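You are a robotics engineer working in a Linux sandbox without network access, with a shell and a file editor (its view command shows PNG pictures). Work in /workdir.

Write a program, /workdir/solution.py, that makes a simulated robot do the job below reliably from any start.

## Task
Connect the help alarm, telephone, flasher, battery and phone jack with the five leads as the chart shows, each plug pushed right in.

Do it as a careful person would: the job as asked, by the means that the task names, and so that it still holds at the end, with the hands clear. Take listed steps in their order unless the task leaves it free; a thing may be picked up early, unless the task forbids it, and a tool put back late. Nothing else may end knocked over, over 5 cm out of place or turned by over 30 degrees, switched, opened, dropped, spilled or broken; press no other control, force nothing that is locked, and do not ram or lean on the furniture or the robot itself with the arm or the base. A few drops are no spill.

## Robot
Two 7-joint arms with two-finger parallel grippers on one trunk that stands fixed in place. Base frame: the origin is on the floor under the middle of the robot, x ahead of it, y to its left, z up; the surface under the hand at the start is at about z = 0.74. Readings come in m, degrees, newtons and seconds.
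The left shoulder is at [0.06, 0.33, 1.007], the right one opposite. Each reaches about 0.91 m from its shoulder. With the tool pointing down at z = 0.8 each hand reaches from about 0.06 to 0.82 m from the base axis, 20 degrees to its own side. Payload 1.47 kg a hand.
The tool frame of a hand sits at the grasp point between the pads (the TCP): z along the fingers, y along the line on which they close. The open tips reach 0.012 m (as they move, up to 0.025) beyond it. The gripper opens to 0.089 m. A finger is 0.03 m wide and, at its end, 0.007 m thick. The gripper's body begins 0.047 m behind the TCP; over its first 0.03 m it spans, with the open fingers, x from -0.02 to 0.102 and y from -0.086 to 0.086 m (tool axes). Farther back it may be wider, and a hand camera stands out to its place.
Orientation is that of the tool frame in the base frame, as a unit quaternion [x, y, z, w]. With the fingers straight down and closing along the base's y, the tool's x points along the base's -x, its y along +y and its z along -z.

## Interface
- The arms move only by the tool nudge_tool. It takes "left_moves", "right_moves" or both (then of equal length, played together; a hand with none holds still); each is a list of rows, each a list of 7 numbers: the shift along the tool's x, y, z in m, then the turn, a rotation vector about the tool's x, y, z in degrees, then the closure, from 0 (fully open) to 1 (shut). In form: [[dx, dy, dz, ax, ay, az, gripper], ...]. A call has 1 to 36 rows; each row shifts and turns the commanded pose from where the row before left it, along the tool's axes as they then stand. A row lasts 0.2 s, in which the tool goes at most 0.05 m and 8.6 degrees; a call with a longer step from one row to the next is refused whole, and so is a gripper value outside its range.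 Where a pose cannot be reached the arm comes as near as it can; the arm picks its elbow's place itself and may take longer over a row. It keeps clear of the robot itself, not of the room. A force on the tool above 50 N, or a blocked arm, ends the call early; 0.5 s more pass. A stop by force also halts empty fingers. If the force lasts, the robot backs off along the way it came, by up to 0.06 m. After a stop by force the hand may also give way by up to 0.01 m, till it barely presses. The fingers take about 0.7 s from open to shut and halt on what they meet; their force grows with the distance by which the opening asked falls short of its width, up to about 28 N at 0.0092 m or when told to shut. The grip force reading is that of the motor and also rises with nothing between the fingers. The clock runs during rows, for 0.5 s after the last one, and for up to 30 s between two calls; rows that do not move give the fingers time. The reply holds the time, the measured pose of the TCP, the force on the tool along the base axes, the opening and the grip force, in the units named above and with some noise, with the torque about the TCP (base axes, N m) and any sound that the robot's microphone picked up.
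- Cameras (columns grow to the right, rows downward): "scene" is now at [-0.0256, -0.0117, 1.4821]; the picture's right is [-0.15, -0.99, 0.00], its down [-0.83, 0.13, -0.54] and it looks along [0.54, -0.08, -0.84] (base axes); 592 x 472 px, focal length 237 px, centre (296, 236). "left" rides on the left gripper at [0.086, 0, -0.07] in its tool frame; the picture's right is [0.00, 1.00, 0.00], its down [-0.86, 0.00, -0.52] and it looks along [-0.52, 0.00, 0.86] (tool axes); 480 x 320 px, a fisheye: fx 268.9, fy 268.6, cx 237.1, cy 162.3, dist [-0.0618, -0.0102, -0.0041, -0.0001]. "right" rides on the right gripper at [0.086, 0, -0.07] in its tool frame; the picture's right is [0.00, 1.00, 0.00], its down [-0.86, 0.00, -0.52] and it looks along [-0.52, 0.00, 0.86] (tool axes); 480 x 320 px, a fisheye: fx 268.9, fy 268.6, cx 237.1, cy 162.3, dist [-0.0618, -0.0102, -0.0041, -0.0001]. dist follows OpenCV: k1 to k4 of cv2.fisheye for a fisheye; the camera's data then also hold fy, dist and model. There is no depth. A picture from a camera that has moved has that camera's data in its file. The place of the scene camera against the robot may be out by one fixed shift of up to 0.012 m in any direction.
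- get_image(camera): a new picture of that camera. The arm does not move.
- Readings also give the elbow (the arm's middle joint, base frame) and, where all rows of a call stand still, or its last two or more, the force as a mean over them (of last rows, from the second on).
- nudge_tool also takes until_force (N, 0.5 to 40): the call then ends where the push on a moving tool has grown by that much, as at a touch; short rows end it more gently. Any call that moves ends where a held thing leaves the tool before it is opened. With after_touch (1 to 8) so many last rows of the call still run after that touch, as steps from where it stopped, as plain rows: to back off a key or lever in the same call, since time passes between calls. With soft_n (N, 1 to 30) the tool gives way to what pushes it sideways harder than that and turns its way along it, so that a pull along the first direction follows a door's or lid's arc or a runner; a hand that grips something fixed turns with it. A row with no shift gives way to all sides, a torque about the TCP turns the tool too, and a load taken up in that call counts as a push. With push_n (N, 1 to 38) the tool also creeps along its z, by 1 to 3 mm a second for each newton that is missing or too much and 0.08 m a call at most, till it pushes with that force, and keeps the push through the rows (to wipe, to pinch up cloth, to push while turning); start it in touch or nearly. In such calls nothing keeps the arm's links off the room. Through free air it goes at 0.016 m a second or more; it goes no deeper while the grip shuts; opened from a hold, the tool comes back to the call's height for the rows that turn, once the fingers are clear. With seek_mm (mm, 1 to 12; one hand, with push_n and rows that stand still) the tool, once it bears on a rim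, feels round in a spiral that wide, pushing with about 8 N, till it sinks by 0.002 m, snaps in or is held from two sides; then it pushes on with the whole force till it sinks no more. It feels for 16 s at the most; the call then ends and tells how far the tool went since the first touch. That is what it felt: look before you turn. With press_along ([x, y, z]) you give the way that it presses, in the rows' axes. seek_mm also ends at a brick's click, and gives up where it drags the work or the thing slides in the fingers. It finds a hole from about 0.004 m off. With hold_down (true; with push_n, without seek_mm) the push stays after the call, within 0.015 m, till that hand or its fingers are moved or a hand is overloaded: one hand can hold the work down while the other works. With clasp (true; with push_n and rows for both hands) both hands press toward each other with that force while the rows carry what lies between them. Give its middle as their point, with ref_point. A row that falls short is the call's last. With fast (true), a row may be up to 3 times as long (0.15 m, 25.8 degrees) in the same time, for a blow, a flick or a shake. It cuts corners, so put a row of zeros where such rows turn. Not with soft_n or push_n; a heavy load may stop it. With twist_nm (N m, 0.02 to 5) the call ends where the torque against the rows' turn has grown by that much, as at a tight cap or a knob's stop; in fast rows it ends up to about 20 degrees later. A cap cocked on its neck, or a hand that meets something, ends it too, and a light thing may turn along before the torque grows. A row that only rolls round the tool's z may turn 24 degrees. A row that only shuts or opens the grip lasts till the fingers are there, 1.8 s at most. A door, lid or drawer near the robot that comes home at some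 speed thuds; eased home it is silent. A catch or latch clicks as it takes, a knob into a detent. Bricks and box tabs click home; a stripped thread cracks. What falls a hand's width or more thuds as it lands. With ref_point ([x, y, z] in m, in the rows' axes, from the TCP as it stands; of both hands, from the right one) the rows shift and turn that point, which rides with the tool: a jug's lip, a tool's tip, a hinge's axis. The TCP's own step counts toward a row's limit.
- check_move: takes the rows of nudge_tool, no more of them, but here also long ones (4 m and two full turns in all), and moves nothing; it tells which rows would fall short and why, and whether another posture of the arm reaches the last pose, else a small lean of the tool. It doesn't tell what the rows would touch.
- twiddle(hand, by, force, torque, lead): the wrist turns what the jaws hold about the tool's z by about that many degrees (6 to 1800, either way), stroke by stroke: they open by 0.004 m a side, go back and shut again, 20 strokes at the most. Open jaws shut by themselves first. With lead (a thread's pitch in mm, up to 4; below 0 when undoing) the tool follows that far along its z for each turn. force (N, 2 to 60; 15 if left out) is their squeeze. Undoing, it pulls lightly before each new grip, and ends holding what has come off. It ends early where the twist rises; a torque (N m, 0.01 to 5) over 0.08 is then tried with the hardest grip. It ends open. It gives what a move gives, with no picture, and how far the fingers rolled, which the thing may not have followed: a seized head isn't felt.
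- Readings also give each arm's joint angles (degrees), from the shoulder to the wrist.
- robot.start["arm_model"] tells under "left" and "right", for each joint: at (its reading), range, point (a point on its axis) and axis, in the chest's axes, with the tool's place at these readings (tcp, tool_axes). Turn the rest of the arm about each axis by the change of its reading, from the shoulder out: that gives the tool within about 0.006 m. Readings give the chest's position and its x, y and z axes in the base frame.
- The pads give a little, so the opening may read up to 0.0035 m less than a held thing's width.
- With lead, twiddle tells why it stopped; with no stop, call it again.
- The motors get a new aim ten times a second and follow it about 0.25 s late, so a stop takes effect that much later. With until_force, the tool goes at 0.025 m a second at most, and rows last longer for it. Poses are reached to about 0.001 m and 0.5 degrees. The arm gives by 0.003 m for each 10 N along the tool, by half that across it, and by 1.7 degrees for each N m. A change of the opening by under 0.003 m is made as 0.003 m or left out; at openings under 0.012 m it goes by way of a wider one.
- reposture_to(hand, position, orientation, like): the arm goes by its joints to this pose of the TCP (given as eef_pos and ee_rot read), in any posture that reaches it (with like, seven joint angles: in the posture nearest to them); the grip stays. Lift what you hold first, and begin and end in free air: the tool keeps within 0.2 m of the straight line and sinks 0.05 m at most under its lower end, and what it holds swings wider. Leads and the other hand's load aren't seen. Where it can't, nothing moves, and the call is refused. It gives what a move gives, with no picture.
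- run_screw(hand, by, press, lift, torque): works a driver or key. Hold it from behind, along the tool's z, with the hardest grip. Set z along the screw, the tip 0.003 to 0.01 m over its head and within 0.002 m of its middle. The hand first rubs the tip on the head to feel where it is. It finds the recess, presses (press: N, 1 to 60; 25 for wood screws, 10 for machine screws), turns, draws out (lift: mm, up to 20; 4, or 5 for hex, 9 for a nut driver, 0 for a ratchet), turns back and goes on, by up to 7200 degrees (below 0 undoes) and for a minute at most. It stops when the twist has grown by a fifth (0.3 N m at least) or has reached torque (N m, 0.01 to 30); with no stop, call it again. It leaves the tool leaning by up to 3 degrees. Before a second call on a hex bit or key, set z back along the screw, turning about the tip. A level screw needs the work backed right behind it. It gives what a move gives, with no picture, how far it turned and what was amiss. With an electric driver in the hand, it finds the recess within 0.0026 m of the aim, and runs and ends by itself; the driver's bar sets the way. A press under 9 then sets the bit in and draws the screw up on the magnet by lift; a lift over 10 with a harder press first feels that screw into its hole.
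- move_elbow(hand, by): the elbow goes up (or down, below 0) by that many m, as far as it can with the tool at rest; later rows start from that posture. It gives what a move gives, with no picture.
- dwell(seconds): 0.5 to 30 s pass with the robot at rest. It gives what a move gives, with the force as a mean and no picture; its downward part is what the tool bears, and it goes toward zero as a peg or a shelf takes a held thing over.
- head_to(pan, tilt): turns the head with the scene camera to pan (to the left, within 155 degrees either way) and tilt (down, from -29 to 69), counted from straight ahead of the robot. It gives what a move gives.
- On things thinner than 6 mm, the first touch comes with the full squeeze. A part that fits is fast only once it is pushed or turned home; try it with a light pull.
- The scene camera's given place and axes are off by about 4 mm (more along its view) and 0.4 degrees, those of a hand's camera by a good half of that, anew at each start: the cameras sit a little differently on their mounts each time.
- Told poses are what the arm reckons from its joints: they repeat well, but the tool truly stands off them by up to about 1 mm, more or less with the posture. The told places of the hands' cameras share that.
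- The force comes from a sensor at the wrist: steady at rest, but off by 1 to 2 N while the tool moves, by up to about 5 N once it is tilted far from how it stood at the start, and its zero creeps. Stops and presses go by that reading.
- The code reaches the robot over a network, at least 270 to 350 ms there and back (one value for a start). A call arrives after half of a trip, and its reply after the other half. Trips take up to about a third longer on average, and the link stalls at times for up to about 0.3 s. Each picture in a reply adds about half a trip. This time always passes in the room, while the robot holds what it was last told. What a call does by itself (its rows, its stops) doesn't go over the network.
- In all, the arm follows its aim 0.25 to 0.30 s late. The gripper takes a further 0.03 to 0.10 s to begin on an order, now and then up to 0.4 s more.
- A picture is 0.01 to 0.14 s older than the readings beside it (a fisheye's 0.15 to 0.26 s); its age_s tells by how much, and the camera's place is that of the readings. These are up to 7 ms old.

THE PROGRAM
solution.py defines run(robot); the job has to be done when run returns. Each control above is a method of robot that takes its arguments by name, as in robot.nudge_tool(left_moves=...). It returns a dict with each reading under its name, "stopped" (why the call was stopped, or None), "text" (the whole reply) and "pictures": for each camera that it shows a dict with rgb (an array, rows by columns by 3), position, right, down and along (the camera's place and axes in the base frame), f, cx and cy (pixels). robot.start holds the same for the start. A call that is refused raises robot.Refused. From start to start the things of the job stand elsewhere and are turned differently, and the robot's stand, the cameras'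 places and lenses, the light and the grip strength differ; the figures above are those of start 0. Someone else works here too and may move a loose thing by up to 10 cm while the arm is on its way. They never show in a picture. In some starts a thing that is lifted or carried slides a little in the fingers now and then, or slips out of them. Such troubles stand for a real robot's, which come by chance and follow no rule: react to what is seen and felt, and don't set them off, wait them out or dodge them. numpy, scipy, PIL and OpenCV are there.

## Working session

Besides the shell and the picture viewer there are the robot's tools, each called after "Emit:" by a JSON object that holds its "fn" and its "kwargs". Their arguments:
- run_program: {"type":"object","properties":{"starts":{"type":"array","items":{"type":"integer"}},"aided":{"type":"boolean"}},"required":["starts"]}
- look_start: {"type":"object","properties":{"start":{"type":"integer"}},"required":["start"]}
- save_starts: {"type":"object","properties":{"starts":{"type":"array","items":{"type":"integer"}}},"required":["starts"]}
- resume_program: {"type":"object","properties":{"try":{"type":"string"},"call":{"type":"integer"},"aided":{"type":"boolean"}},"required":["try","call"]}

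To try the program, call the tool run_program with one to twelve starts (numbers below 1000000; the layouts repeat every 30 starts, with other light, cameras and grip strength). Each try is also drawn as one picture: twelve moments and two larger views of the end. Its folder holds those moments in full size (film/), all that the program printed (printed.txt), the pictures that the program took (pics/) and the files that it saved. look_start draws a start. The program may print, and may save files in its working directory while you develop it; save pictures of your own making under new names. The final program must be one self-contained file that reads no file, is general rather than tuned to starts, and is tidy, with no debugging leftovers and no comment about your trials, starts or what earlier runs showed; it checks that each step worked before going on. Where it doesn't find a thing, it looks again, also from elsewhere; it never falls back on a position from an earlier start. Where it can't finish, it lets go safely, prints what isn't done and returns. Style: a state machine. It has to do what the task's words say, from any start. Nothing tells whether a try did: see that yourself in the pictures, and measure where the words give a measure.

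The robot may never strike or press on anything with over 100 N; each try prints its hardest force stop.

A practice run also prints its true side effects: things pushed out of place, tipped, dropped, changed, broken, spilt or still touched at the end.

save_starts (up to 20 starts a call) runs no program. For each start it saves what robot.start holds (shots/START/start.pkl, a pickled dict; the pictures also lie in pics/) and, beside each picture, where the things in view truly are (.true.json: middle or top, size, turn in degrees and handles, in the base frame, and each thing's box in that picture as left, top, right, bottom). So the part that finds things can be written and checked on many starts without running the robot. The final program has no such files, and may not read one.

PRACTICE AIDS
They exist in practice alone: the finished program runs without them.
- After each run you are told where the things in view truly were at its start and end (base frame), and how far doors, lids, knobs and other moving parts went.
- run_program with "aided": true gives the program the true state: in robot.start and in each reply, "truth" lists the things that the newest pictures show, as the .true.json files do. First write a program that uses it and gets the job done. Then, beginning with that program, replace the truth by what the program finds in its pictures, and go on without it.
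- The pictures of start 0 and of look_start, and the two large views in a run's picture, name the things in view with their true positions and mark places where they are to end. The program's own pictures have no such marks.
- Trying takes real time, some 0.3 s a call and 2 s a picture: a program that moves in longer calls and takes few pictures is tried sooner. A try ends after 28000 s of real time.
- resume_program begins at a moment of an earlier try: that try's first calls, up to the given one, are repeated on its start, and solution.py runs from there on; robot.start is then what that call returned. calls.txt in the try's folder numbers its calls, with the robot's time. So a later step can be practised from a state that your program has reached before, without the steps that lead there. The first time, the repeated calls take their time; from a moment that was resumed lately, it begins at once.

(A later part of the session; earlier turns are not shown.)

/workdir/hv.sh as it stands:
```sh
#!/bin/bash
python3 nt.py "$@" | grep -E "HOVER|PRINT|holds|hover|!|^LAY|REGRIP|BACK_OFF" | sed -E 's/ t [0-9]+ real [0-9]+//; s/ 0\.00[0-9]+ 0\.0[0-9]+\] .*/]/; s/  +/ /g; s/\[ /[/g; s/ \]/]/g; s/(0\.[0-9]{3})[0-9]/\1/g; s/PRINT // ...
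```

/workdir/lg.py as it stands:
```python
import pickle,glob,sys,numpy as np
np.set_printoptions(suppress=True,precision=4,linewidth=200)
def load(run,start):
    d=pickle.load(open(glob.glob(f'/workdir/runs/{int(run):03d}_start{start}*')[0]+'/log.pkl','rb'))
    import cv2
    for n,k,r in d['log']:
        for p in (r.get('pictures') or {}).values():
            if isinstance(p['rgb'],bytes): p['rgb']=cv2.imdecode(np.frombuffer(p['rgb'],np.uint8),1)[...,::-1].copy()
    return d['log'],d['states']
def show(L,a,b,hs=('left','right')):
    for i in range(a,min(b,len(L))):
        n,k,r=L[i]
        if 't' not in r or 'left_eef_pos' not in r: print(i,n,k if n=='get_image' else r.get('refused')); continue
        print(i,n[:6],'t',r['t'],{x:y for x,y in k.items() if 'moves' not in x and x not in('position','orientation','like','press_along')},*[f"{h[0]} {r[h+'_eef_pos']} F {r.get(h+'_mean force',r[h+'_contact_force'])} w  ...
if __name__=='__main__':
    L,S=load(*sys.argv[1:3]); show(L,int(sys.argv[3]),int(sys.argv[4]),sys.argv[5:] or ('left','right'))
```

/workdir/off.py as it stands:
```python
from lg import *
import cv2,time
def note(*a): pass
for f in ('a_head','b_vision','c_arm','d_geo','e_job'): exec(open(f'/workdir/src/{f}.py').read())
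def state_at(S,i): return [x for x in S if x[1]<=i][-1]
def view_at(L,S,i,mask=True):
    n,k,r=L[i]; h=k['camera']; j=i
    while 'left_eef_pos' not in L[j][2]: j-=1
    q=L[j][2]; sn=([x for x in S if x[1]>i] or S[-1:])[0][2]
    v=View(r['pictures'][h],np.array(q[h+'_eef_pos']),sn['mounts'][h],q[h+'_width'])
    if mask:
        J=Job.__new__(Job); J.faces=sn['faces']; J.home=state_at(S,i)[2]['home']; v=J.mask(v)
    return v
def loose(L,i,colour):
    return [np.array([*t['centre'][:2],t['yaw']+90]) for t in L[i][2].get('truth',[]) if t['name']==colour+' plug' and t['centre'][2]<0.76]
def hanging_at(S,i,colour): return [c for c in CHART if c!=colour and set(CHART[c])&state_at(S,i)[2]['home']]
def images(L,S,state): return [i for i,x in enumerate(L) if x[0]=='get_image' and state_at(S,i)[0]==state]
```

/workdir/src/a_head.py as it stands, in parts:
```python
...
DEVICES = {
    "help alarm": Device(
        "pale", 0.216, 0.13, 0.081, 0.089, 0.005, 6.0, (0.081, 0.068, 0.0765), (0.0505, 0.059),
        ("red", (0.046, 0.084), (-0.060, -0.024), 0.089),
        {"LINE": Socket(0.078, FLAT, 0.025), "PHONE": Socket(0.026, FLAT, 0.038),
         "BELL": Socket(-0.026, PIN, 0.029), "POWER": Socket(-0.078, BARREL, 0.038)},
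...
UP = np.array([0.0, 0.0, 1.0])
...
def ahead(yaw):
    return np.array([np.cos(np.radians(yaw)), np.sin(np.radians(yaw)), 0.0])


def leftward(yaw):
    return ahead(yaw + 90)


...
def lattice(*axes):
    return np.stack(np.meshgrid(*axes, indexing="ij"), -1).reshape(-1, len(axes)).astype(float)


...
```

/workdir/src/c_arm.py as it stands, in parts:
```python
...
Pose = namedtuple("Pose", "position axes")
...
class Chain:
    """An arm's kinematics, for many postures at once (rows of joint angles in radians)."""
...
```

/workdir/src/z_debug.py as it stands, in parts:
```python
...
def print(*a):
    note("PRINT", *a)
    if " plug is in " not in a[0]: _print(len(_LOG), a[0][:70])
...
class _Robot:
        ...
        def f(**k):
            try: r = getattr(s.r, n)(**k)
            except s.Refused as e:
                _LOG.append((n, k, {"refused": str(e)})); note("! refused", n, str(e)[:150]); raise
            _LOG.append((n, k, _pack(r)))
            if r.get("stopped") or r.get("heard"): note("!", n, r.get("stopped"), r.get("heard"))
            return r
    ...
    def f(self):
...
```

```bash
cd /workdir; python3 lg.py 14 88 293 311 | grep -v get_image | cut -c1-200; ls runs/014_start88/film; cat > hh.py <<'E'
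from off import *
def hp(r,h): return Pose(np.array(r[h+'_eef_pos']),Rotation.from_quat(r[h+'_ee_rot']).as_matrix())
if __name__=='__main__':
  for run,s in [a.split(':') for a in sys.argv[1:]]:
    L,S=load(run,s)
    for n,i,sn in S:
        if n=='release' and DEVICES[sn['task']['end'][0]].holds:
            t=sn['task']; r=L[i-1][2]; h=t['arm']; o='left' if h=='right' else 'right'; f=sn['faces'][t['end'][0]]
            a,b=hp(r,h),hp(r,o); ax=np.array([ahead(f[2]),leftward(f[2]),UP]); z=ax@b.axes[:,2]
            print(s,i,t['end'][1],h,'helper at',(1000*ax@(b.position-a.position)).round(),'turn %.0f lean %.0f'%(np.degrees(np.arctan2(z[1],z[0])),np.degrees(np.arccos(-z[2]))),'pitch',t['grip'][0],'face',f.round(2),'elb',(100*ax@(r[o+'_elbow']-a.position)).round(),(100*ax@(r[h+'_elbow']-a.position)).round())
E
python3 hh.py 14:88 14:92 14:34
```

```text
293 nudge_ t 655.4 {} l [0.6711, -0.0435, 0.7978] F [-1.36, 0.55, -0.3] w 0.0129 r [0.8232, -0.0079, 0.8502] F [-2.19, 0.05, 3.16] w 0.0  
294 nudge_ t 657.5 {} l [0.6711, -0.0434, 0.7979] F [-1.32, 0.53, -0.3] w 0.0129 r [0.8214, -0.0085, 0.85] F [6.06, 5.19, 13.2] w 0.0  
295 nudge_ t 659.0 {} l [0.671, -0.0434, 0.798] F [-1.32, 0.54, -0.26] w 0.0129 r [0.8207, -0.0091, 0.8498] F [4.21, 4.33, 17.29] w 0.0  
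296 nudge_ t 660.5 {} l [0.671, -0.0434, 0.798] F [-1.31, 0.51, -0.24] w 0.0129 r [0.8205, -0.0092, 0.8498] F [7.09, 5.35, 19.28] w 0.0  
297 nudge_ t 662.1 {} l [0.6709, -0.0434, 0.798] F [-1.31, 0.51, -0.25] w 0.0129 r [0.8207, -0.0092, 0.8498] F [3.32, 3.35, 20.09] w 0.0  
299 nudge_ t 664.8 {} l [0.6919, -0.0363, 0.7971] F [-1.04, 0.3, -0.09] w 0.0129 r [0.8207, -0.0092, 0.8498] F [3.17, 3.36, 20.15] w 0.0  
300 nudge_ t 666.7 {} l [0.6976, -0.0352, 0.7977] F [-1.45, 0.34, -0.03] w 0.0129 r [0.8207, -0.0092, 0.8498] F [3.1, 3.33, 20.2] w 0.0  
301 nudge_ t 668.2 {} l [0.6991, -0.0339, 0.7978] F [-2.47, 0.95, 1.2] w 0.0129 r [0.8207, -0.0092, 0.8498] F [3.3, 3.41, 20.09] w 0.0  
302 nudge_ t 669.8 {} l [0.7016, -0.0332, 0.7978] F [-4.79, 1.83, 0.97] w 0.0129 r [0.8207, -0.0092, 0.8498] F [3.94, 3.52, 19.96] w 0.0  
303 nudge_ t 671.3 {} l [0.7059, -0.0323, 0.7971] F [-12.7, 6.43, 0.95] w 0.0129 r [0.8209, -0.0117, 0.8499] F [7.34, 2.66, 19.49] w 0.0  snap
304 nudge_ t 672.8 {} l [0.7077, -0.0329, 0.7967] F [-15.87, 7.01, 3.17] w 0.0129 r [0.8214, -0.0147, 0.8501] F [7.85, -0.69, 19.49] w 0.0  
305 nudge_ t 674.3 {} l [0.7095, -0.0348, 0.7955] F [-19.35, 9.59, 5.0] w 0.0129 r [0.8226, -0.0171, 0.85] F [8.17, -3.59, 19.21] w 0.0  
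306 nudge_ t 676.5 {} l [0.7097, -0.0365, 0.7945] F [-10.11, 4.82, 3.14] w 0.0261 r [0.8228, -0.0175, 0.85] F [5.36, -5.28, 19.81] w 0.0  
307 nudge_ t 679.1 {} l [0.707, -0.0324, 0.8404] F [-1.0, 0.4, -0.1] w 0.0255 r [0.8221, -0.0194, 0.8501] F [-1.7, -9.3, 21.3] w 0.0  
308 nudge_ t 681.2 {} l [0.7088, -0.0329, 0.8415] F [-9.17, 5.05, 2.14] w 0.0261 r [0.8218, -0.0128, 0.85] F [2.65, -3.79, 0.0] w 0.0  
309 nudge_ t 683.3 {} l [0.7337, -0.0906, 0.8531] F [-18.9, 11.2, -5.3] w 0.0291 r [0.7926, -0.0604, 0.8464] F [22.7, 7.4, 20.6] w 0.0 stopped in row 5 (left hand): the force on the tool passed its li
310 nudge_ t 686.1 {} l [0.5894, 0.0038, 0.975] F [-2.58, 0.67, -0.45] w 0.0255 r [0.8044, -0.0644, 0.8552] F [-0.51, 0.65, -0.43] w 0.0  
00_0s.png
01_38s.png
02_79s.png
03_136s.png
04_190s.png
05_278s.png
06_394s.png
07_552s.png
08_724s.png
09_896s.png
10_1052s.png
11_1218s.png
88 36 LINE left helper at [-278. -237.  203.] turn -35 lean 0 pitch 7 face [ 0.7   0.05 16.62] elb [-69. -32.  50.] [-33.  24.  40.]
88 78 12 V right helper at [121.   4.  56.] turn -66 lean 54 pitch 7 face [ 0.72 -0.14 14.08] elb [-27.  42.  26.] [-42. -15.  33.]
88 264 5 V right helper at [119.  61.  57.] turn -67 lean 54 pitch 7 face [ 0.72 -0.14 13.58] elb [-28.  47.  26.] [-42.  10.  34.]
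88 306 POWER left helper at [113. -15.  54.] turn 44 lean 42 pitch 7 face [ 0.7   0.05 16.5 ] elb [-42. -13.  27.] [-32.  32.  25.]
88 427 BELL left helper at [118. -66.  50.] turn 44 lean 54 pitch 7 face [ 0.7   0.04 19.42] elb [-42. -15.  28.] [-30.  31.  33.]
88 473 PHONE left helper at [114. -26.  52.] turn 44 lean 42 pitch 7 face [ 0.7   0.04 18.76] elb [-41. -18.  26.] [-31.  28.  37.]
92 47 LINE left helper at [120.   7.  53.] turn 66 lean 30 pitch 7 face [0.51 0.14 4.02] elb [-22. -39.  33.] [-32.  12.  49.]
92 154 5 V right helper at [126.   7.  58.] turn -66 lean 30 pitch 7 face [ 0.54 -0.06  9.68] elb [-21.  36.  41.] [-29. -30.  37.]
92 196 12 V right helper at [125. -10.  58.] turn -66 lean 30 pitch 7 face [ 0.54 -0.06  9.92] elb [-22.  32.  43.] [-32. -20.  45.]
92 239 POWER right helper at [123.  -7.  53.] turn -66 lean 29 pitch 7 face [0.52 0.14 3.96] elb [-26.  23.  45.] [-27. -29.  42.]
92 284 BELL right helper at [122.  29.  53.] turn -66 lean 29 pitch 7 face [0.52 0.14 4.08] elb [-27.  20.  46.] [-18. -39.  30.]
92 328 PHONE left helper at [119. -22.  54.] turn 66 lean 30 pitch 7 face [0.52 0.14 4.14] elb [-24. -37.  38.] [-21.  36.  35.]
34 79 LINE left helper at [119.   0.  53.] turn 66 lean 42 pitch 7 face [ 0.66  0.01 -7.1 ] elb [-27. -38.  31.] [-38.  14.  40.]
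34 157 12 V right helper at [119.   5.  55.] turn -67 lean 54 pitch 7 face [ 0.63 -0.19 -5.1 ] elb [-33.  33.  28.] [-35. -18.  44.]
34 231 5 V right helper at [106.  22.  54.] turn -57 lean 54 pitch 7 face [ 0.63 -0.19 -5.28] elb [-35.  36.  26.] [-32. -28.  36.]
34 331 POWER left helper at [123.  -5.  54.] turn 65 lean 29 pitch 7 face [ 0.66  0.01 -6.62] elb [-29. -28.  37.] [-38.  21.  35.]
34 375 BELL left helper at [122. -57.  54.] turn 65 lean 29 pitch 7 face [ 0.66  0.01 -6.92] elb [-29. -33.  37.] [-37.  22.  37.]
34 420 PHONE left helper at [118. -21.  53.] turn 65 lean 30 pitch 7 face [ 0.66  0.01 -7.34] elb [-28. -35.  33.] [-34.  29.  27.]
```

View /workdir/runs/014_start92/film.png

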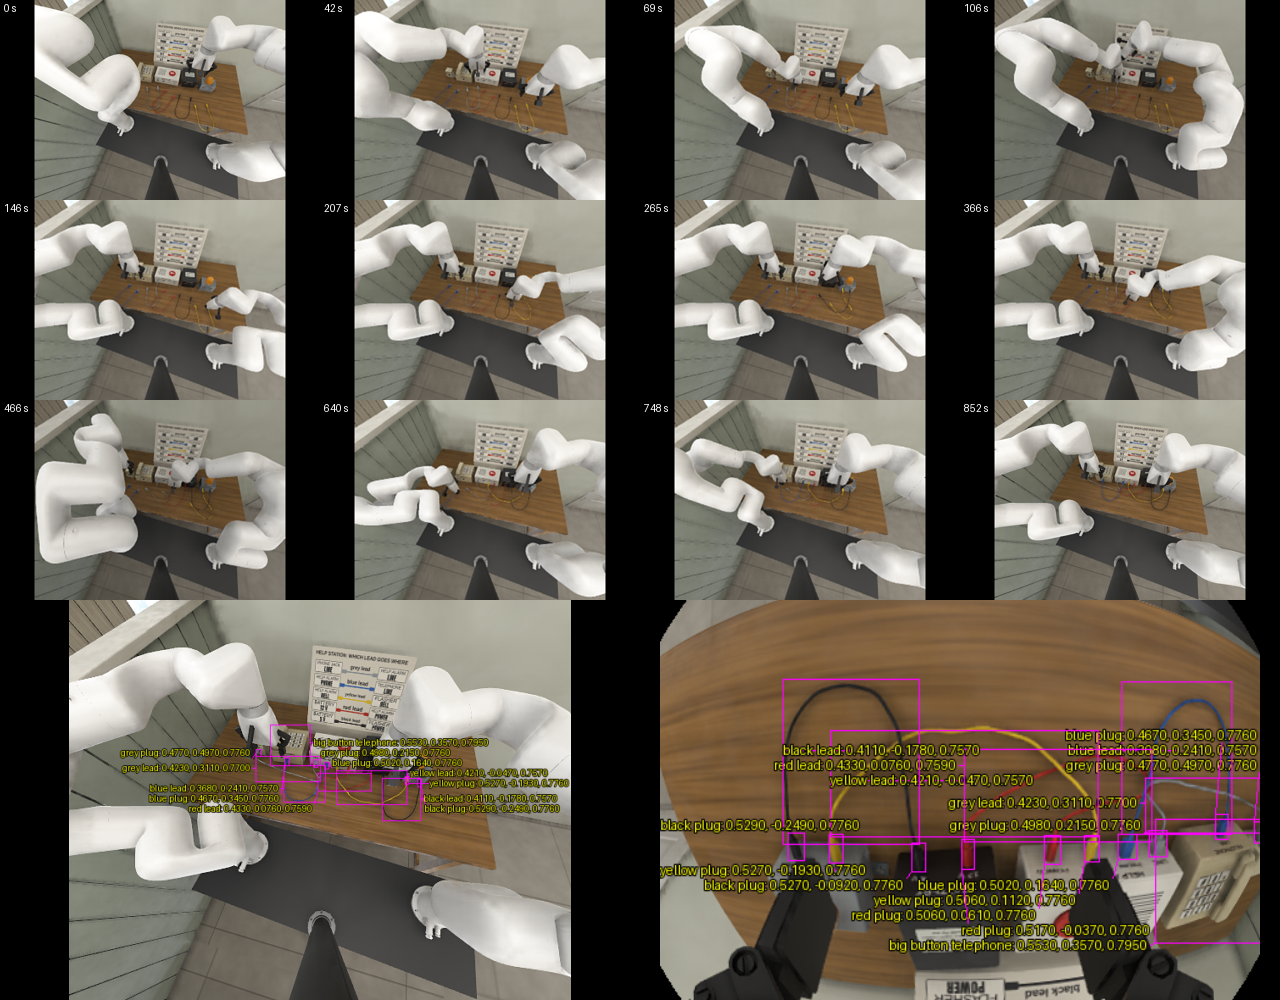

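```bash
cd /workdir; python3 - <<'E'
from hh import *
m=pickle.load(open('shots/0/start.pkl','rb'))['arm_model']['left']; T=np.array(m['tool_axes']).T
print(((np.array(m['point'])-m['tcp'])@T).round(3)[3:]); print((np.array(m['axis'])@T).round(2)[3:]); print(m['range'])
for s in (88,92,34):
    L,S=load(14,s)
    for n,i,sn in S:
        if n=='release' and DEVICES[sn['task']['end'][0]].holds:
            h=sn['task']['arm']; print(s,i,[np.round(L[j][2].get(h+'_mean force',L[j][2][h+'_contact_force'])).astype(int).tolist() for j in range(i,i+4) if 'left_eef_pos' in L[j][2]],end=' ; ')
E
```

```text
[[ 0.337  0.262 -0.224]
 [ 0.06   0.047 -0.247]
 [ 0.06   0.047 -0.247]
 [ 0.     0.    -0.15 ]]
[[-0.61  0.79 -0.  ]
 [ 0.78  0.61 -0.16]
 [-0.61  0.79 -0.  ]
 [-0.   -0.   -1.  ]]
[[-175.0, 175.0], [-116.0, 118.0], [-175.0, 175.0], [-3.0, 181.0], [-175.0, 175.0], [-95.0, 178.0], [-175.0, 175.0]]
88 36 [[-1, 0, 0], [-1, 0, 0], [-1, 0, 0], [-1, 0, -1]] ; 88 78 [[0, 0, 0], [0, 0, 0], [0, 0, 0], [0, 0, 0]] ; 88 264 [[-1, 0, 0], [0, 0, 0], [0, 0, 0], [0, 0, 0]] ; 88 306 [[-10, 5, 3], [-1, 0, 0], [-9, 5, 2], [-19, 11, -5]] ; 88 427 [[-2, 1, 0], [-2, 1, 0], [-2, 1, 0], [-2, 1, 0]] ; 88 473 [[-2, 1, 0], [-2, 1, 0], [-2, 1, 0], [-2, 1, 0]] ; 92 47 [[-1, 0, 0], [-1, 0, 0], [-1, 0, 0], [-1, 0, 0]] ; 92 154 [[-1, 0, 0], [0, 0, 1], [0, 0, 0], [0, 0, 0]] ; 92 196 [[0, 0, 0], [0, 0, 1], [0, 0, 0], [0, 0, 0]] ; 92 239 [[0, 0, 0], [0, 0, 0], [0, 0, 0], [0, 0, 0]] ; 92 284 [[0, 0, 0], [0, 0, 1], [0, 0, 0], [0, 0, 1]] ; 92 328 [[-1, 0, 0], [-1, 1, 0], [0, 0, 0], [0, 0, 0]] ; 34 79 [[0, 0, 0], [0, 0, 0], [0, 0, 0], [0, 0, 0]] ; 34 157 [[-1, 0, 0], [0, 0, 0], [0, 0, 0], [0, 0, 0]] ; 34 231 [[-4, -1, 1], [-1, 0, 0], [0, 0, 0], [0, 0, 0]] ; 34 331 [[1, 0, 0], [1, 0, 0], [1, 0, 0], [1, 0, 0]] ; 34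 375 [[0, 0, 0], [1, 0, 0], [1, 0, 0], [1, 0, 0]] ; 34 420 [[0, 1, 0], [1, 0, 0], [1, 0, 0], [1, 0, 0]] ; 
```

```bash
cd /workdir; cat > hh2.py <<'E'
from hh import *
st=pickle.load(open('shots/0/start.pkl','rb'))
CH={h:Chain(st['arm_model'][h],np.array(st['chest position']),s) for h,s in (('left',1),('right',-1))}
def pts(ch,q):
    turn,shift=np.eye(3),np.zeros(3); P=[]
    for point,axis,a in zip(ch.points,ch.axes,q-ch.zero):
        P.append(turn@point+shift); turn=turn@Rotation.from_rotvec(a*axis).as_matrix(); shift=P[-1]-turn@point
    pos=turn@ch.tcp+shift; ax=turn@ch.tool; z=ax[:,2]
    return {'body':pos+lattice([0],[-.02,.02],[-.07,-.10])@ax.T,'axis':np.linspace(pos-.1*z,pos-.25*z,8),'wrist':np.linspace(pos-.25*z,P[5],4),'fore':np.linspace(P[5],P[3],14),'cam':(pos+ax@[.07,0,-.085])[None]}
if __name__=='__main__':
  for s in (88,92,34):
    L,S=load(14,s)
    for n,i,sn in S:
        if n=='release' and DEVICES[sn['task']['end'][0]].holds:
            out=[]
            for j in ([302,303] if i==306 else [])+[i-1,i+1]:
                r=L[j][2]; a,b=[pts(CH[h],np.radians(r[h+'_joint angles'])) for h in CH]
                d=sorted((round(1000*np.linalg.norm(p[:,None]-q,axis=2).min()),k+'-'+l) for k,p in a.items() for l,q in b.items()); out.append(d[0])
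            print(s,i,out)
E
python3 hh2.py; python3 nt.py 14 34 | grep -v "order\|^SURVEY\|^LAND\| hover \| grip \|align\|^HOLD\| hold \[" | sed -E 's/ t [0-9]+ real [0-9]+//; s/ 0\.00[0-9]+ 0\.0[0-9]+\] [0-9.]+ \[.*/]/; s/  +/ /g; s/\[ /[/g; s/ \]/]/g; s/(0\.[0-9]{3})[0-9]/\1/g; s/PRINT //; s/ call//; s/ \| / /g' | cut -c1-200 | grep -v "plug is in\|land \[7 0.000 \|landings \[0 0 0"
```

```text
88 36 [(326, 'wrist-body'), (321, 'cam-body')]
88 78 [(95, 'body-body'), (95, 'body-body')]
88 264 [(125, 'body-body'), (126, 'body-body')]
88 306 [(79, 'body-body'), (77, 'body-body'), (78, 'body-body'), (70, 'body-body')]
88 427 [(102, 'body-body'), (105, 'body-body')]
88 473 [(80, 'body-body'), (72, 'body-body')]
92 47 [(101, 'body-body'), (92, 'body-body')]
92 154 [(109, 'body-body'), (101, 'body-body')]
92 196 [(107, 'body-body'), (96, 'body-body')]
92 239 [(98, 'fore-axis'), (95, 'fore-axis')]
92 284 [(107, 'body-body'), (104, 'body-body')]
92 328 [(103, 'body-body'), (98, 'body-body')]
34 79 [(95, 'body-body'), (88, 'body-body')]
34 157 [(95, 'body-body'), (93, 'body-body')]
34 231 [(80, 'body-body'), (81, 'body-body')]
34 331 [(103, 'body-body'), (94, 'body-body')]
34 375 [(119, 'body-body'), (115, 'body-body')]
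34 420 [(100, 'body-body'), (95, 'body-body')]
HOVER 9 yellow [flasher BELL] right [0.469 -0.261 -31.2] None [7 0.000]
 16 centre [-5.5 -1.4286] -3.00 0.78 0.94
 18 centre [0.475 -0.5] 1.35 0.74 0.98
 push -2.6:1,2,-0 0.1:3,2,-0 1.9:3,2,0 2.7:5,2,1 3.7:7,2,2 5.6:9,1,2 8.3:9,1,0* 9.3:14,1,2*
HOVER 43 grey [help alarm LINE] left [0.517 0.102 2.3] None [7 0.000]
 50 centre [-6.75 -1.] -3.00 0.79 1.00
 52 centre [1. 0.] 0.000 0.81 1.00
 push -4.4:0,-0,-2 0.8:5,-0,-2
BACK_OFF 68
 push 1.6:7,0,-1
 push -4.1:1,-0,-0 0.4:3,-1,-2 1.9:6,1,-1 3.1:9,1,0 4.4:12,2,2 8.0:11,1,1* 8.2:18,2,3*
HOVER 92 black [flasher POWER] right [0.457 -0.119 22.4] None [7 0.000]
 96 landings [276 223 278 174 108 36 224 1 0 163 0 0 182]
 98 land [7 0.034 0.001 0.031] 0.000
 100 centre [-4. -6.] 12.00 0.62 0.49
 push -4.2:-0,-0,-0 2.9:0,-0,-0 3.9:0,-0,-0 7.5:0,-0,-0
BACK_OFF 112
 push 10.3:0,-0,-0
 114 BACK_OFF: the black plug did not find its socket
RECOVER 114
HOVER 127 red [battery 12 V] right [0.527 -0.053 -10.1] None [7 0.000]
 134 centre [0.5 0.] 0.000 0.80 1.00
 push -3.4:0,0,-0 1.6:-0,-0,-0 3.5:2,-1,-0 5.6:5,-2,1 6.6:8,-1,2 9.5:9,-1,1 11.5:9,-1,0* 11.8:16,-2,3*
HOVER 170 black [battery 5 V] right [0.478 -0.066 38.3] None [7 0.000]
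 177 centre [3.5 -0.5] 0.000 0.76 1.00
 179 centre [0.5 -0.5] -2.40 0.75 1.00
 push -2.7:0,0,-0 2.1:0,-0,0 3.5:0,-0,0 6.4:0,-0,0 9.2:2,-2,2 10.6:6,-3,2 11.0:10,-2,2 12.1:15,-3,3 12.9:20,-4,3 13.3:24,-4,3
REGRIP 203
 push 14.4:28,-4,3 7.3:0,-1,0 7.5:6,-3,2 8.4:11,-3,3 8.6:16,-4,4 8.8:22,-5,5 9.0:26,-5,4 9.2:31,-5,4 11.7:30,-4,2 11.8:31,-2,0 15.0:29,-2,-0 17.3:34,-2,1
REGRIP 218
 push 17.4:36,-3,2 6.5:-0,0,0 6.6:8,-2,4 7.7:12,-3,4 7.9:16,-3,4 8.1:22,-5,5 8.3:28,-5,5 8.5:32,-5,5 8.7:35,-5,4
REGRIP 230
 push 8.8:38,-4,4
HOVER 244 black [flasher POWER] right [0.514 -0.252 17.8] None [7 0.000]
 250 land [7 0.007 0.001 0.031] 0.000
 252 centre [3.75 -0.] 0.000 0.84 0.79
 254 centre [-2.6176 -0.235] 0.000 0.80 0.94
 push -3.0:0,-0,0 1.7:0,-0,0 4.1:1,1,-0 5.8:4,0,1 6.8:8,1,2 8.1:11,0,3 9.2:16,1,3 12.5:14,0,1* 13.5:19,1,3* 13.7:25,1,4*
HOVER 280 yellow [help alarm BELL] left [0.444 -0.141 86.3] None [7 0.000]
 285 landings [58 160 31 195 246 290 13 278 157 3 129 0 1]
 287 land [7 0.054 0.001 0.000] -0.000
 290 centre [-12.5 -4.3375] 5.93 0.54 0.000
 291 PICK: the fingers do not hold the yellow plug alone (0.003 m)
RECOVER 291
HOVER 302 red [help alarm POWER] left [0.534 0.028 46.1] None [7 0.000]
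 310 centre [-3.3125 -0.] -0.000 0.74 0.97
 push -3.4:0,0,0 1.6:1,-0,-1 3.9:3,0,-1 5.5:7,2,1 7.3:8,1,1 10.7:8,1,1* 10.9:14,3,2*
HOVER 344 yellow [help alarm BELL] left [0.444 -0.185 82.6] None [7 0.000]
 349 landings [11 24 14 43 64 181 93 303 372 135 284 108 110]
 352 centre [-6.4737 1.2895] 1.74 0.72 0.84
 push -3.0:0,0,-0 1.9:0,-0,0 3.5:0,0,0 6.0:3,2,1 8.7:4,2,1 10.5:7,3,2 11.6:9,2,2 14.6:9,2,1* 15.9:12,2,2* 16.0:18,4,4*
HOVER 388 blue [help alarm PHONE] left [0.540 0.282 -19.8] None [7 0.000]
 396 centre [2.1667 -0.333] 0.000 0.77 1.00
 push -3.0:-0,0,0 2.4:1,1,0 3.8:2,1,-0 6.5:5,2,0 8.2:7,3,1 9.6:11,4,2 11.8:13,3,1 13.0:17,4,2 14.7:20,4,1* 14.8:25,5,2*
HOVER 433 blue [telephone LINE] left [0.578 0.360 61.2] None [7 0.000]
 440 centre [-3.7 -0.033] 0.000 0.78 1.00
 442 centre [0.652 -0.304] 0.000 0.81 1.00
 push -3.1:0,0,0 -0.0:4,1,1 1.4:5,1,1 3.3:5,0,0 4.4:10,2,4 7.5:12,2,6 10.1:15,3,10* 10.2:20,4,13*
HOVER 466 grey [phone jack LINE] left [0.541 0.201 10.9] None [7 0.000]
 470 landings [175 130 225 122 127 143 269 204 274 298 239 112 427]
DETOUR 470
HOVER 470 grey [phone jack LINE] left [0.542 0.201 12.7] [0.603 0.320 -7.72] [0 -0.025]
 475 holds [[-0.088 0] [-0.072 14] [-0.060 80] [-0.048 190] [-0.036 294] [-0.025 328]]
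 477 land [0 -0.088 0.000 0.018] 0.000
LAY 480
HOVER 492 grey [phone jack LINE] left [0.603 0.319 15.] None [7 0.000]
 496 landings [0 4 0 4 4 4 0 4 0 0 0 0 0]
 499 centre [-5.5 1.5] 6.00 0.78 1.00
 501 centre [-1.25 0.375] 3.00 0.80 1.00
 push -4.1:4,1,1 -3.0:5,-0,1 -0.9:5,1,1
BACK_OFF 510
 push -0.0:9,-0,2
 push -4.5:3,-0,-0 -3.3:5,-0,0 -1.3:5,-1,-0
BACK_OFF 517
 push -0.4:10,0,2
BACK_OFF 521
 push -7.2:15,0,6
BACK_OFF 526
 push -7.5:11,0,2
BACK_OFF 531
 push -6.5:11,0,3
 532 BACK_OFF: the grey plug did not find its socket
RECOVER 532
HOVER 545 grey [phone jack LINE] left [0.604 0.259 -7.3] None [7 0.000]
 549 landings [8 13 1 13 13 13 0 5 0 0 0 0 0]
 551 land [0 -0.007 0.001 0.031] 0.000
 553 centre [-6.5 -0.5] 0.000 0.79 0.96
 555 centre [-0. 0.25] 1.50 0.81 0.88
 push -3.2:1,-0,-0 1.2:5,-1,-1 1.7:6,-0,0 2.5:10,-2,2 3.6:13,-2,3 5.8:16,-2,2 7.2:16,-2,1* 8.0:22,-3,3*
FINISH 579
 579 in doubt: the black plug did not snap into 5 V of the battery
```

```bash
cd /workdir; wc -l src/*; cat src/a_head.py; cat src/c_arm.py
```

```text
  155 src/a_head.py
  468 src/b_vision.py
  272 src/c_arm.py
  154 src/d_geo.py
  679 src/e_job.py
   56 src/z_debug.py
 1784 total
"""Wire up the help station: five leads, ten plugs, each pushed right into its socket.

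All poses are in the robot's base frame, in metres; angles are in degrees. A flat pose is
(x, y, yaw), where yaw is the way in which a plug points or is pushed into a device's face.
"""
from collections import Counter, namedtuple
from contextlib import suppress
from copy import copy
from dataclasses import dataclass
from enum import Enum, auto
from functools import lru_cache
from itertools import islice

import cv2
import numpy as np
from scipy.spatial.transform import Rotation

# --------------------------------------------------------------------------- the things

TABLE = 0.740
PLUG_AXIS = 0.0065      # height of a lying plug's axis over the table
SOCKET_AXIS = 0.036     # height of every socket over the table
BODY = 0.026            # length of a plug's body
BOOT = 0.023            # from a plug's middle back to where its cord begins
CORD = 0.41             # length of a lead's cord

Kind = namedtuple("Kind", "width nose hole keyed")
FLAT = Kind(width=0.015, nose=0.0125, hole=(0.013, 0.009), keyed=True)
PIN = Kind(width=0.013, nose=0.014, hole=(0.004, 0.004), keyed=False)
BARREL = Kind(width=0.013, nose=0.010, hole=(0.006, 0.006), keyed=False)

FIXED = np.inf

# Friction is the push (N) that a device takes before it slides.
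# Lettering is given by its width, foot and head; a mark on a device's top by its shade, its
# stretch forward and to the left of the face's middle, and its height. Holds are bare places
# on the top (forward, left), away from all controls, where a hand may hold the device down.
Socket = namedtuple("Socket", "side kind label")
Device = namedtuple("Device", "shade width depth height peak foot friction title labels mark sockets holds",
                    defaults=[()])
DEVICES = {
    "help alarm": Device(
        "pale", 0.216, 0.13, 0.081, 0.089, 0.005, 6.0, (0.081, 0.068, 0.0765), (0.0505, 0.059),
        ("red", (0.046, 0.084), (-0.060, -0.024), 0.089),
        {"LINE": Socket(0.078, FLAT, 0.025), "PHONE": Socket(0.026, FLAT, 0.038),
         "BELL": Socket(-0.026, PIN, 0.029), "POWER": Socket(-0.078, BARREL, 0.038)},
        [(0.102, -0.084), (0.098, 0.004), (0.095, 0.045), (0.095, 0.084)]),
    "battery": Device(
        "charcoal", 0.114, 0.16, 0.087, 0.087, 0.006, 19.0, (0.057, 0.0725, 0.082), (0.051, 0.059),
        ("pale", (0.060, 0.098), (-0.034, 0.034), 0.087),
        {"12 V": Socket(0.028, BARREL, 0.022), "5 V": Socket(-0.028, BARREL, 0.016)},
        [(0.105, -0.020), (0.105, 0.020)]),
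    "flasher": Device(
        "pale", 0.116, 0.09, 0.080, 0.145, 0.002, FIXED, (0.054, 0.066, 0.0745), (0.049, 0.057),
        ("orange", (0.030, 0.060), (-0.015, 0.015), 0.112),
        {"BELL": Socket(0.028, PIN, 0.029), "POWER": Socket(-0.028, BARREL, 0.038)}),
    "telephone": Device(
        "pale", 0.146, 0.15, 0.081, 0.109, 0.0055, 7.5, (0.074, 0.0665, 0.075), (0.0505, 0.059),
        ("keys", (0.045, 0.105), (-0.050, 0.006), 0.085),
        {"LINE": Socket(0.0, FLAT, 0.025)}),
    "phone jack": Device(
        "pale", 0.057, 0.05, 0.080, 0.080, 0.0025, FIXED, (0.049, 0.068, 0.0735), (0.049, 0.0575),
        ("wood", (0.062, 0.075), (-0.020, 0.020), 0.080),
        {"LINE": Socket(0.0, FLAT, 0.025)}),
}

# The chart: the two sockets (its ends) that each lead joins.
CHART = {
    "grey": (("phone jack", "LINE"), ("help alarm", "LINE")),
    "blue": (("help alarm", "PHONE"), ("telephone", "LINE")),
    "yellow": (("help alarm", "BELL"), ("flasher", "BELL")),
    "red": (("battery", "12 V"), ("help alarm", "POWER")),
    "black": (("battery", "5 V"), ("flasher", "POWER")),
}

# Shades are told by brightness, warmth and greenness against the table's wood (log ratios).
# Each rule names one of these, a value that is not yet the shade and one that plainly is.
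BRIGHT, WARM, GREEN = range(3)
SHADES = {
    "red": [(GREEN, -0.17, -0.42), (WARM, -0.60, -0.30)],
    "yellow": [(GREEN, 0.13, 0.37)],
    "blue": [(WARM, -0.75, -1.20)],
    "grey": [(WARM, -0.25, -0.55), (WARM, -1.25, -0.95), (BRIGHT, -0.15, 0.20)],
    "black": [(WARM, -0.15, -0.45), (WARM, -1.20, -0.90), (BRIGHT, 0.00, -0.30)],
    "orange": [(WARM, 0.25, 0.55), (GREEN, -0.25, -0.10), (GREEN, 0.35, 0.20)],
    "pale": [(WARM, -0.12, -0.28), (BRIGHT, -0.45, -0.10)],
    "charcoal": [(BRIGHT, -0.45, -0.80)],
}
# Warmth and greenness of each lead's plugs, for telling how much of a pixel a plug covers.
TINTS = {"red": (0.50, -0.54), "yellow": (0.64, 0.42), "blue": (-1.55, -0.12),
         "grey": (-0.66, -0.07), "black": (-0.56, -0.08)}

UP = np.array([0.0, 0.0, 1.0])


def kind_of(colour):
    device, label = CHART[colour][0]
    return DEVICES[device].sockets[label].kind


def socket_of(end):
    return DEVICES[end[0]].sockets[end[1]]


def far_end(colour, end):
    return CHART[colour][1 - CHART[colour].index(end)]


def ahead(yaw):
    return np.array([np.cos(np.radians(yaw)), np.sin(np.radians(yaw)), 0.0])


def leftward(yaw):
    return ahead(yaw + 90)


def wrap(angle):
    return (angle + 180) % 360 - 180


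def place(poses, points):
    """Base coordinates of points (forward, left, height over the table) of things at flat poses."""
    poses, points = np.asarray(poses, float)[..., None, :], np.atleast_2d(points)
    cos, sin = np.cos(np.radians(poses[..., 2])), np.sin(np.radians(poses[..., 2]))
    x = poses[..., 0] + cos * points[:, 0] - sin * points[:, 1]
    y = poses[..., 1] + sin * points[:, 0] + cos * points[:, 1]
    return np.stack([x, y, np.broadcast_to(TABLE + points[:, 2], x.shape)], -1)


def spot(pose, forward=0.0, left=0.0, height=0.0):
    return place(pose, (forward, left, height))[0]


def around(pose, moves):
    """The flat poses that are so far forward, to the left and turned from one."""
    return np.column_stack([place(pose, moves)[:, :2], pose[2] + moves[:, 2]])


def local(pose, points):
    """Forward and left coordinates of points as seen from a flat pose."""
    offset = np.asarray(points)[..., :2] - np.asarray(pose)[:2]
    return offset @ np.array([ahead(pose[2])[:2], leftward(pose[2])[:2]]).T


def lattice(*axes):
    return np.stack(np.meshgrid(*axes, indexing="ij"), -1).reshape(-1, len(axes)).astype(float)


def span(low, high, step):
    return np.linspace(low, high, max(2, int(round(abs(high - low) / step)) + 1))


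def ramp(values, low, high):
    return np.clip((values - low) / (high - low), 0, 1)


# --------------------------------------------------------------------------- the arms

Pose = namedtuple("Pose", "position axes")

FULL_OPENING = 0.089
ENTRY = 0.97            # height of the TCP at which an arm may change its posture
OVER = 0.92             # height of the TCP at which a hand passes over everything on the table
MOST_STRAIN = 0.030     # how far a pressing hand may lag behind its aim
ELBOW_IN = 0.11         # an elbow stays this far from the middle
ELBOW_OUT = 0.62        # and this near to it
ELBOW_LEFT = 0.52       # nor does it go further left of the row's middle; there is a wall
HAND_OUT = {1: (0.46, 0.40, 0.33), -1: (0.60, 0.50, 0.40)}      # how far aside of that middle a hand may wait
JOINT_ROOM = np.array([10, 10, 10, 5, 10, 10, 13])      # degrees kept from each joint's limits
ELBOW_UP_JOINTS = np.radians([0, -15, 0, 135, 0, 45, 0])


class Setback(Exception):
    """A step did not work out; the job goes on from a fresh look at the table."""


def tool_pose(position, yaw, pitch):
    """Fingers down and tipped forward by the pitch, with the camera behind them looking ahead."""
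    axes = Rotation.from_euler("ZY", [yaw, 180 - pitch], degrees=True).as_matrix()
    return Pose(np.array(position, float), axes)


def shifted(pose, shift):
    return Pose(pose.position + shift, pose.axes)


def at_height(pose, height):
    return shifted(pose, UP * (height - pose.position[2]))


def trace(poses, shift, turn):
    """The poses after the first along straight stretches, at most a shift and a turn apart."""
    steps = []
    for start, end in zip(poses, poses[1:]):
        way = end.position - start.position
        spin = Rotation.from_matrix(end.axes @ start.axes.T).as_rotvec()
        count = int(np.ceil(max(np.linalg.norm(way) / shift, np.degrees(np.linalg.norm(spin)) / turn, 1e-6)))
        steps += [Pose(start.position + way * part, Rotation.from_rotvec(spin * part).as_matrix() @ start.axes)
                  for part in np.arange(1, count + 1) / count]
    return steps


class Chain:
    """An arm's kinematics, for many postures at once (rows of joint angles in radians)."""

    def __init__(self, model, chest, side):
        self.zero, self.limits = np.radians(model["at"]), np.radians(model["range"])
        self.points, self.tcp = np.array(model["point"]) + chest, np.array(model["tcp"]) + chest
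        self.axes = np.array(model["axis"]) / np.linalg.norm(model["axis"], axis=1, keepdims=True)
        self.tool, self.side = np.array(model["tool_axes"]).T, side
        self.row = np.array([0.0, -0.11, 0.0])      # until the row is found, the wall is taken to be near

    def forward(self, joints):
        """The tool's position and axes, the Jacobian and the elbow."""
        turn, shift = np.tile(np.eye(3), (len(joints), 1, 1)), np.zeros((len(joints), 3))
        points, axes = [], []
        for point, axis, angles in zip(self.points, self.axes, (joints - self.zero).T):
            points.append(turn @ point + shift)
            axes.append(turn @ axis)
            turn = turn @ Rotation.from_rotvec(angles[:, None] * axis).as_matrix()
            shift = points[-1] - turn @ point
        position = turn @ self.tcp + shift
        jacobian = np.stack([np.hstack([np.cross(a, position - p), a]) for a, p in zip(axes, points)], -1)
        return position, turn @ self.tool, jacobian, points[3]

    def solve(self, joints, pose, rounds=2):
        """The nearest postures that reach a pose, as the arm itself would come to them."""
        for _ in range(rounds):
            position, axes, jacobian, _ = self.forward(joints)
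            spin = Rotation.from_matrix(pose.axes @ axes.transpose(0, 2, 1)).as_rotvec()
            error = np.hstack([pose.position - position, spin])[..., None]
            across = jacobian.transpose(0, 2, 1)
            change = (across @ np.linalg.solve(jacobian @ across + 2e-5 * np.eye(6), error))[..., 0]
            joints = joints + change / np.maximum(1, np.abs(change).max(1, keepdims=True) / 0.4)
        return joints

    def postures(self, pose):
        """Postures that reach a pose, in order from the elbow swung one way to the other."""
        reach = pose.position - self.points[0]
        joints = ELBOW_UP_JOINTS[None] - np.arctan2(reach[1], reach[0]) * np.eye(7)[0]
        position, axes, _, _ = self.forward(joints)
        joints[0, 6] -= Rotation.from_matrix(axes[0].T @ pose.axes).as_rotvec()[2]
        for step in trace([Pose(position[0], self.forward(joints)[1][0]), pose], 0.06, 15):
            joints = self.solve(joints, step)
        found, joints, way = [joints[0]], np.repeat(joints, 2, 0), np.outer([1, -1], np.eye(7)[0])
        for _ in range(20):
            free = np.linalg.svd(self.forward(joints)[2])[2][:, -1]
            way = free * np.sign((free * way).sum(1, keepdims=True))
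            joints = self.solve(joints + 0.16 * way, pose)
            found = [joints[0], *found, joints[1]]
        return np.array(found)

    def follow(self, joints, route):
        """The joint angles passed on a route from each posture, and whether the arm can go that way."""
        passed, able = [], np.ones(len(joints), bool)
        for pose in [route[0]] + trace(route, 0.04, 12):
            joints = self.solve(joints, pose)
            position, _, _, elbow = self.forward(joints)
            out = self.side * elbow[:, 1]
            able &= (np.linalg.norm(position - pose.position, axis=1) < 0.001) & (elbow[:, 2] > 1.02) \
                & (ELBOW_IN < out) & (out < ELBOW_OUT) & (local(self.row, elbow)[:, 1] < ELBOW_LEFT)
            passed.append(joints)
        return np.array(passed), able

    def room(self, passed):
        """How many degrees each joint keeps from its limits."""
        return np.degrees(np.minimum(passed - self.limits[:, 0], self.limits[:, 1] - passed).min(0))

    def plan(self, route):
        """The posture in which to begin a route so that no joint nears a limit, and its cost."""
        passed, able = self.follow(self.postures(route[-1]), route[::-1])
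        able[1:-1] &= able[:-2] & able[2:]
        passed[..., 6] -= 2 * np.pi * np.round((passed[..., 6].min(0) + passed[..., 6].max(0)) / (4 * np.pi))
        room = self.room(passed)
        cost = 3 * (ramp(room, 30, 0) ** 2).sum(1) + np.abs(np.linspace(-1, 1, len(able)))
        cost[~able | (room < JOINT_ROOM).any(1)] = np.inf
        return passed[-1, cost.argmin()], cost.min()


class Rig:
    """The robot, with the newest readings that it gave and whether it has heard a plug snap in."""

    def __init__(self, robot):
        self.robot, self.readings, self.snapped = robot, robot.start, False
        self.left, self.right = Arm(self, "left"), Arm(self, "right")
        self.arms = (self.left, self.right)

    def call(self, control, **arguments):
        try:
            reply = getattr(self.robot, control)(**arguments)
        except self.robot.Refused as refusal:
            raise Setback(f"{control} was refused: {refusal}") from refusal
        if "left_eef_pos" in reply:
            self.readings = reply
        self.snapped |= "snap" in str(reply.get("heard", ""))
        return reply

    def play(self, rows, **options):
        """Run rows for one or both arms, in as many calls as they take, or until one is stopped."""
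        length = max(len(own) for own in rows.values())
        rows = {arm: own + [arm.still()] * (length - len(own)) for arm, own in rows.items()}
        for first in range(0, length, 36):
            reply = self.call("nudge_tool", **options,
                              **{f"{arm.name}_moves": own[first:first + 36] for arm, own in rows.items()})
            if reply["stopped"]:
                break
        return reply

    def in_turn(self):
        """The arms in the order in which they can go back to their own sides."""
        return sorted(self.arms, key=lambda arm: arm.side * arm.pose.position[1])

    def other(self, arm):
        return self.right if arm is self.left else self.left


class Arm:
    """One arm with its gripper and camera."""

    def __init__(self, rig, name):
        self.rig, self.name, self.side = rig, name, 1 if name == "left" else -1
        self.chain = Chain(rig.readings["arm_model"][name], np.array(rig.readings["chest position"]), self.side)
        self.closure, self.strain = 0.0, np.zeros(3)
        self.mount, self.mount_score = CAMERA_PLACE, 0.0

    def reading(self, key):
        return np.array(self.rig.readings[f"{self.name}_{key}"], float)

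    @property
    def pose(self):
        return Pose(self.reading("eef_pos"), Rotation.from_quat(self.reading("ee_rot")).as_matrix())

    @property
    def opening(self):
        return float(self.reading("width"))

    @property
    def force(self):
        return self.reading("mean force" if f"{self.name}_mean force" in self.rig.readings else "contact_force")

    def still(self):
        return [0.0] * 6 + [self.closure]

    def rows(self, waypoints, step=0.04):
        poses = [self.pose] + trace([self.pose, *waypoints], step, 8)
        return [[*map(float, a.axes.T @ (b.position - a.position)),
                 *map(float, Rotation.from_matrix(a.axes.T @ b.axes).as_rotvec(degrees=True)), self.closure]
                for a, b in zip(poses, poses[1:])]

    def move(self, *waypoints, step=0.04, **options):
        """Go through the waypoints and come to rest, or stop early on the way."""
        return self.rig.play({self: self.rows(waypoints, step) + [self.still()] * 2}, **options)

    def go(self, *waypoints, step=0.04, **options):
        """Like move, but the last waypoint has to be reached."""
        reply = self.move(*waypoints, step=step, **options)
        self.confirm(waypoints[-1], reply)

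    def confirm(self, pose, reply):
        askew = Rotation.from_matrix(self.pose.axes.T @ pose.axes).magnitude()
        if reply["stopped"] or np.linalg.norm(self.pose.position - pose.position) > 0.006 or askew > 0.05:
            raise Setback(f"the {self.name} hand did not get where it was sent ({reply['stopped']})")

    def nudge(self, shift, step=0.04, **options):
        return self.move(shifted(self.pose, shift), step=step, **options)

    def press(self, shift, step=0.004):
        """Shift the hand's aim against something; says whether the arm has strength to spare."""
        before = self.pose.position
        stopped = self.nudge(shift, step=step)["stopped"]
        self.strain = np.zeros(3) if stopped else self.strain + shift - (self.pose.position - before)
        return not stopped and np.linalg.norm(self.strain) < MOST_STRAIN

    def relax(self):
        if self.strain.any():
            self.nudge(-self.strain, step=0.008)
            self.strain = np.zeros(3)

    def give(self, force):
        """Roughly how far the hand yields to a force; it does so most by a swing about the shoulder."""
        out = (self.pose.position - self.chain.points[0]) * (1, 1, 0)
        soft = 0.57 * out / np.linalg.norm(out) + 0.82 * UP
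        return 0.00025 * force + 0.0008 * soft * (soft @ force)

    def aim_fingers(self, opening):
        """Ask for an opening; the fingers go there during the next move."""
        self.closure = float(np.clip(1 - opening / FULL_OPENING, 0, 1))

    def set_fingers(self, opening):
        self.aim_fingers(opening)
        self.rig.play({self: [self.still()] * 3})

    def can_follow(self, route):
        """Whether the arm can go along a route from its present posture."""
        passed, able = self.chain.follow(np.radians(self.reading("joint angles"))[None], [self.pose, *route])
        return able[0] and (self.chain.room(passed) > JOINT_ROOM - 3).all()

    def rise(self):
        """Go up clear of the table, and a little towards the shoulder if the arm is stretched."""
        if self.pose.position[2] < ENTRY - 0.015:
            reach = (self.pose.position - self.chain.points[0]) * (1, 1, 0)
            back = reach * min(0, 0.62 / np.linalg.norm(reach) - 1)
            self.move(at_height(self.pose, max(self.pose.position[2], OVER - 0.03)),
                      at_height(shifted(self.pose, back), ENTRY))

    def enter(self, pose, joints):
        """Rise, then take up a pose in a planned posture."""
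        self.rise()
        reply = self.rig.call("reposture_to", hand=self.name, position=pose.position.tolist(),
                              orientation=Rotation.from_matrix(pose.axes).as_quat().tolist(),
                              like=np.degrees(joints).tolist())
        self.confirm(pose, reply)

    def retire(self):
        """Go back in front of the arm's own shoulder, if there is a way."""
        pose = tool_pose((0.38, self.side * 0.27, ENTRY + 0.06), 0, 0)
        with suppress(Setback):
            self.enter(pose, self.chain.plan([pose])[0])

    def look(self, calibrate=False):
        picture = self.rig.call("get_image", camera=self.name)["pictures"][self.name]
        if calibrate and self.opening > FULL_OPENING - 0.001:
            mount, score = camera_mount(picture)
            if score > self.mount_score:
                self.mount, self.mount_score = mount, score
        return View(picture, self.pose.position, self.mount, self.opening)
```

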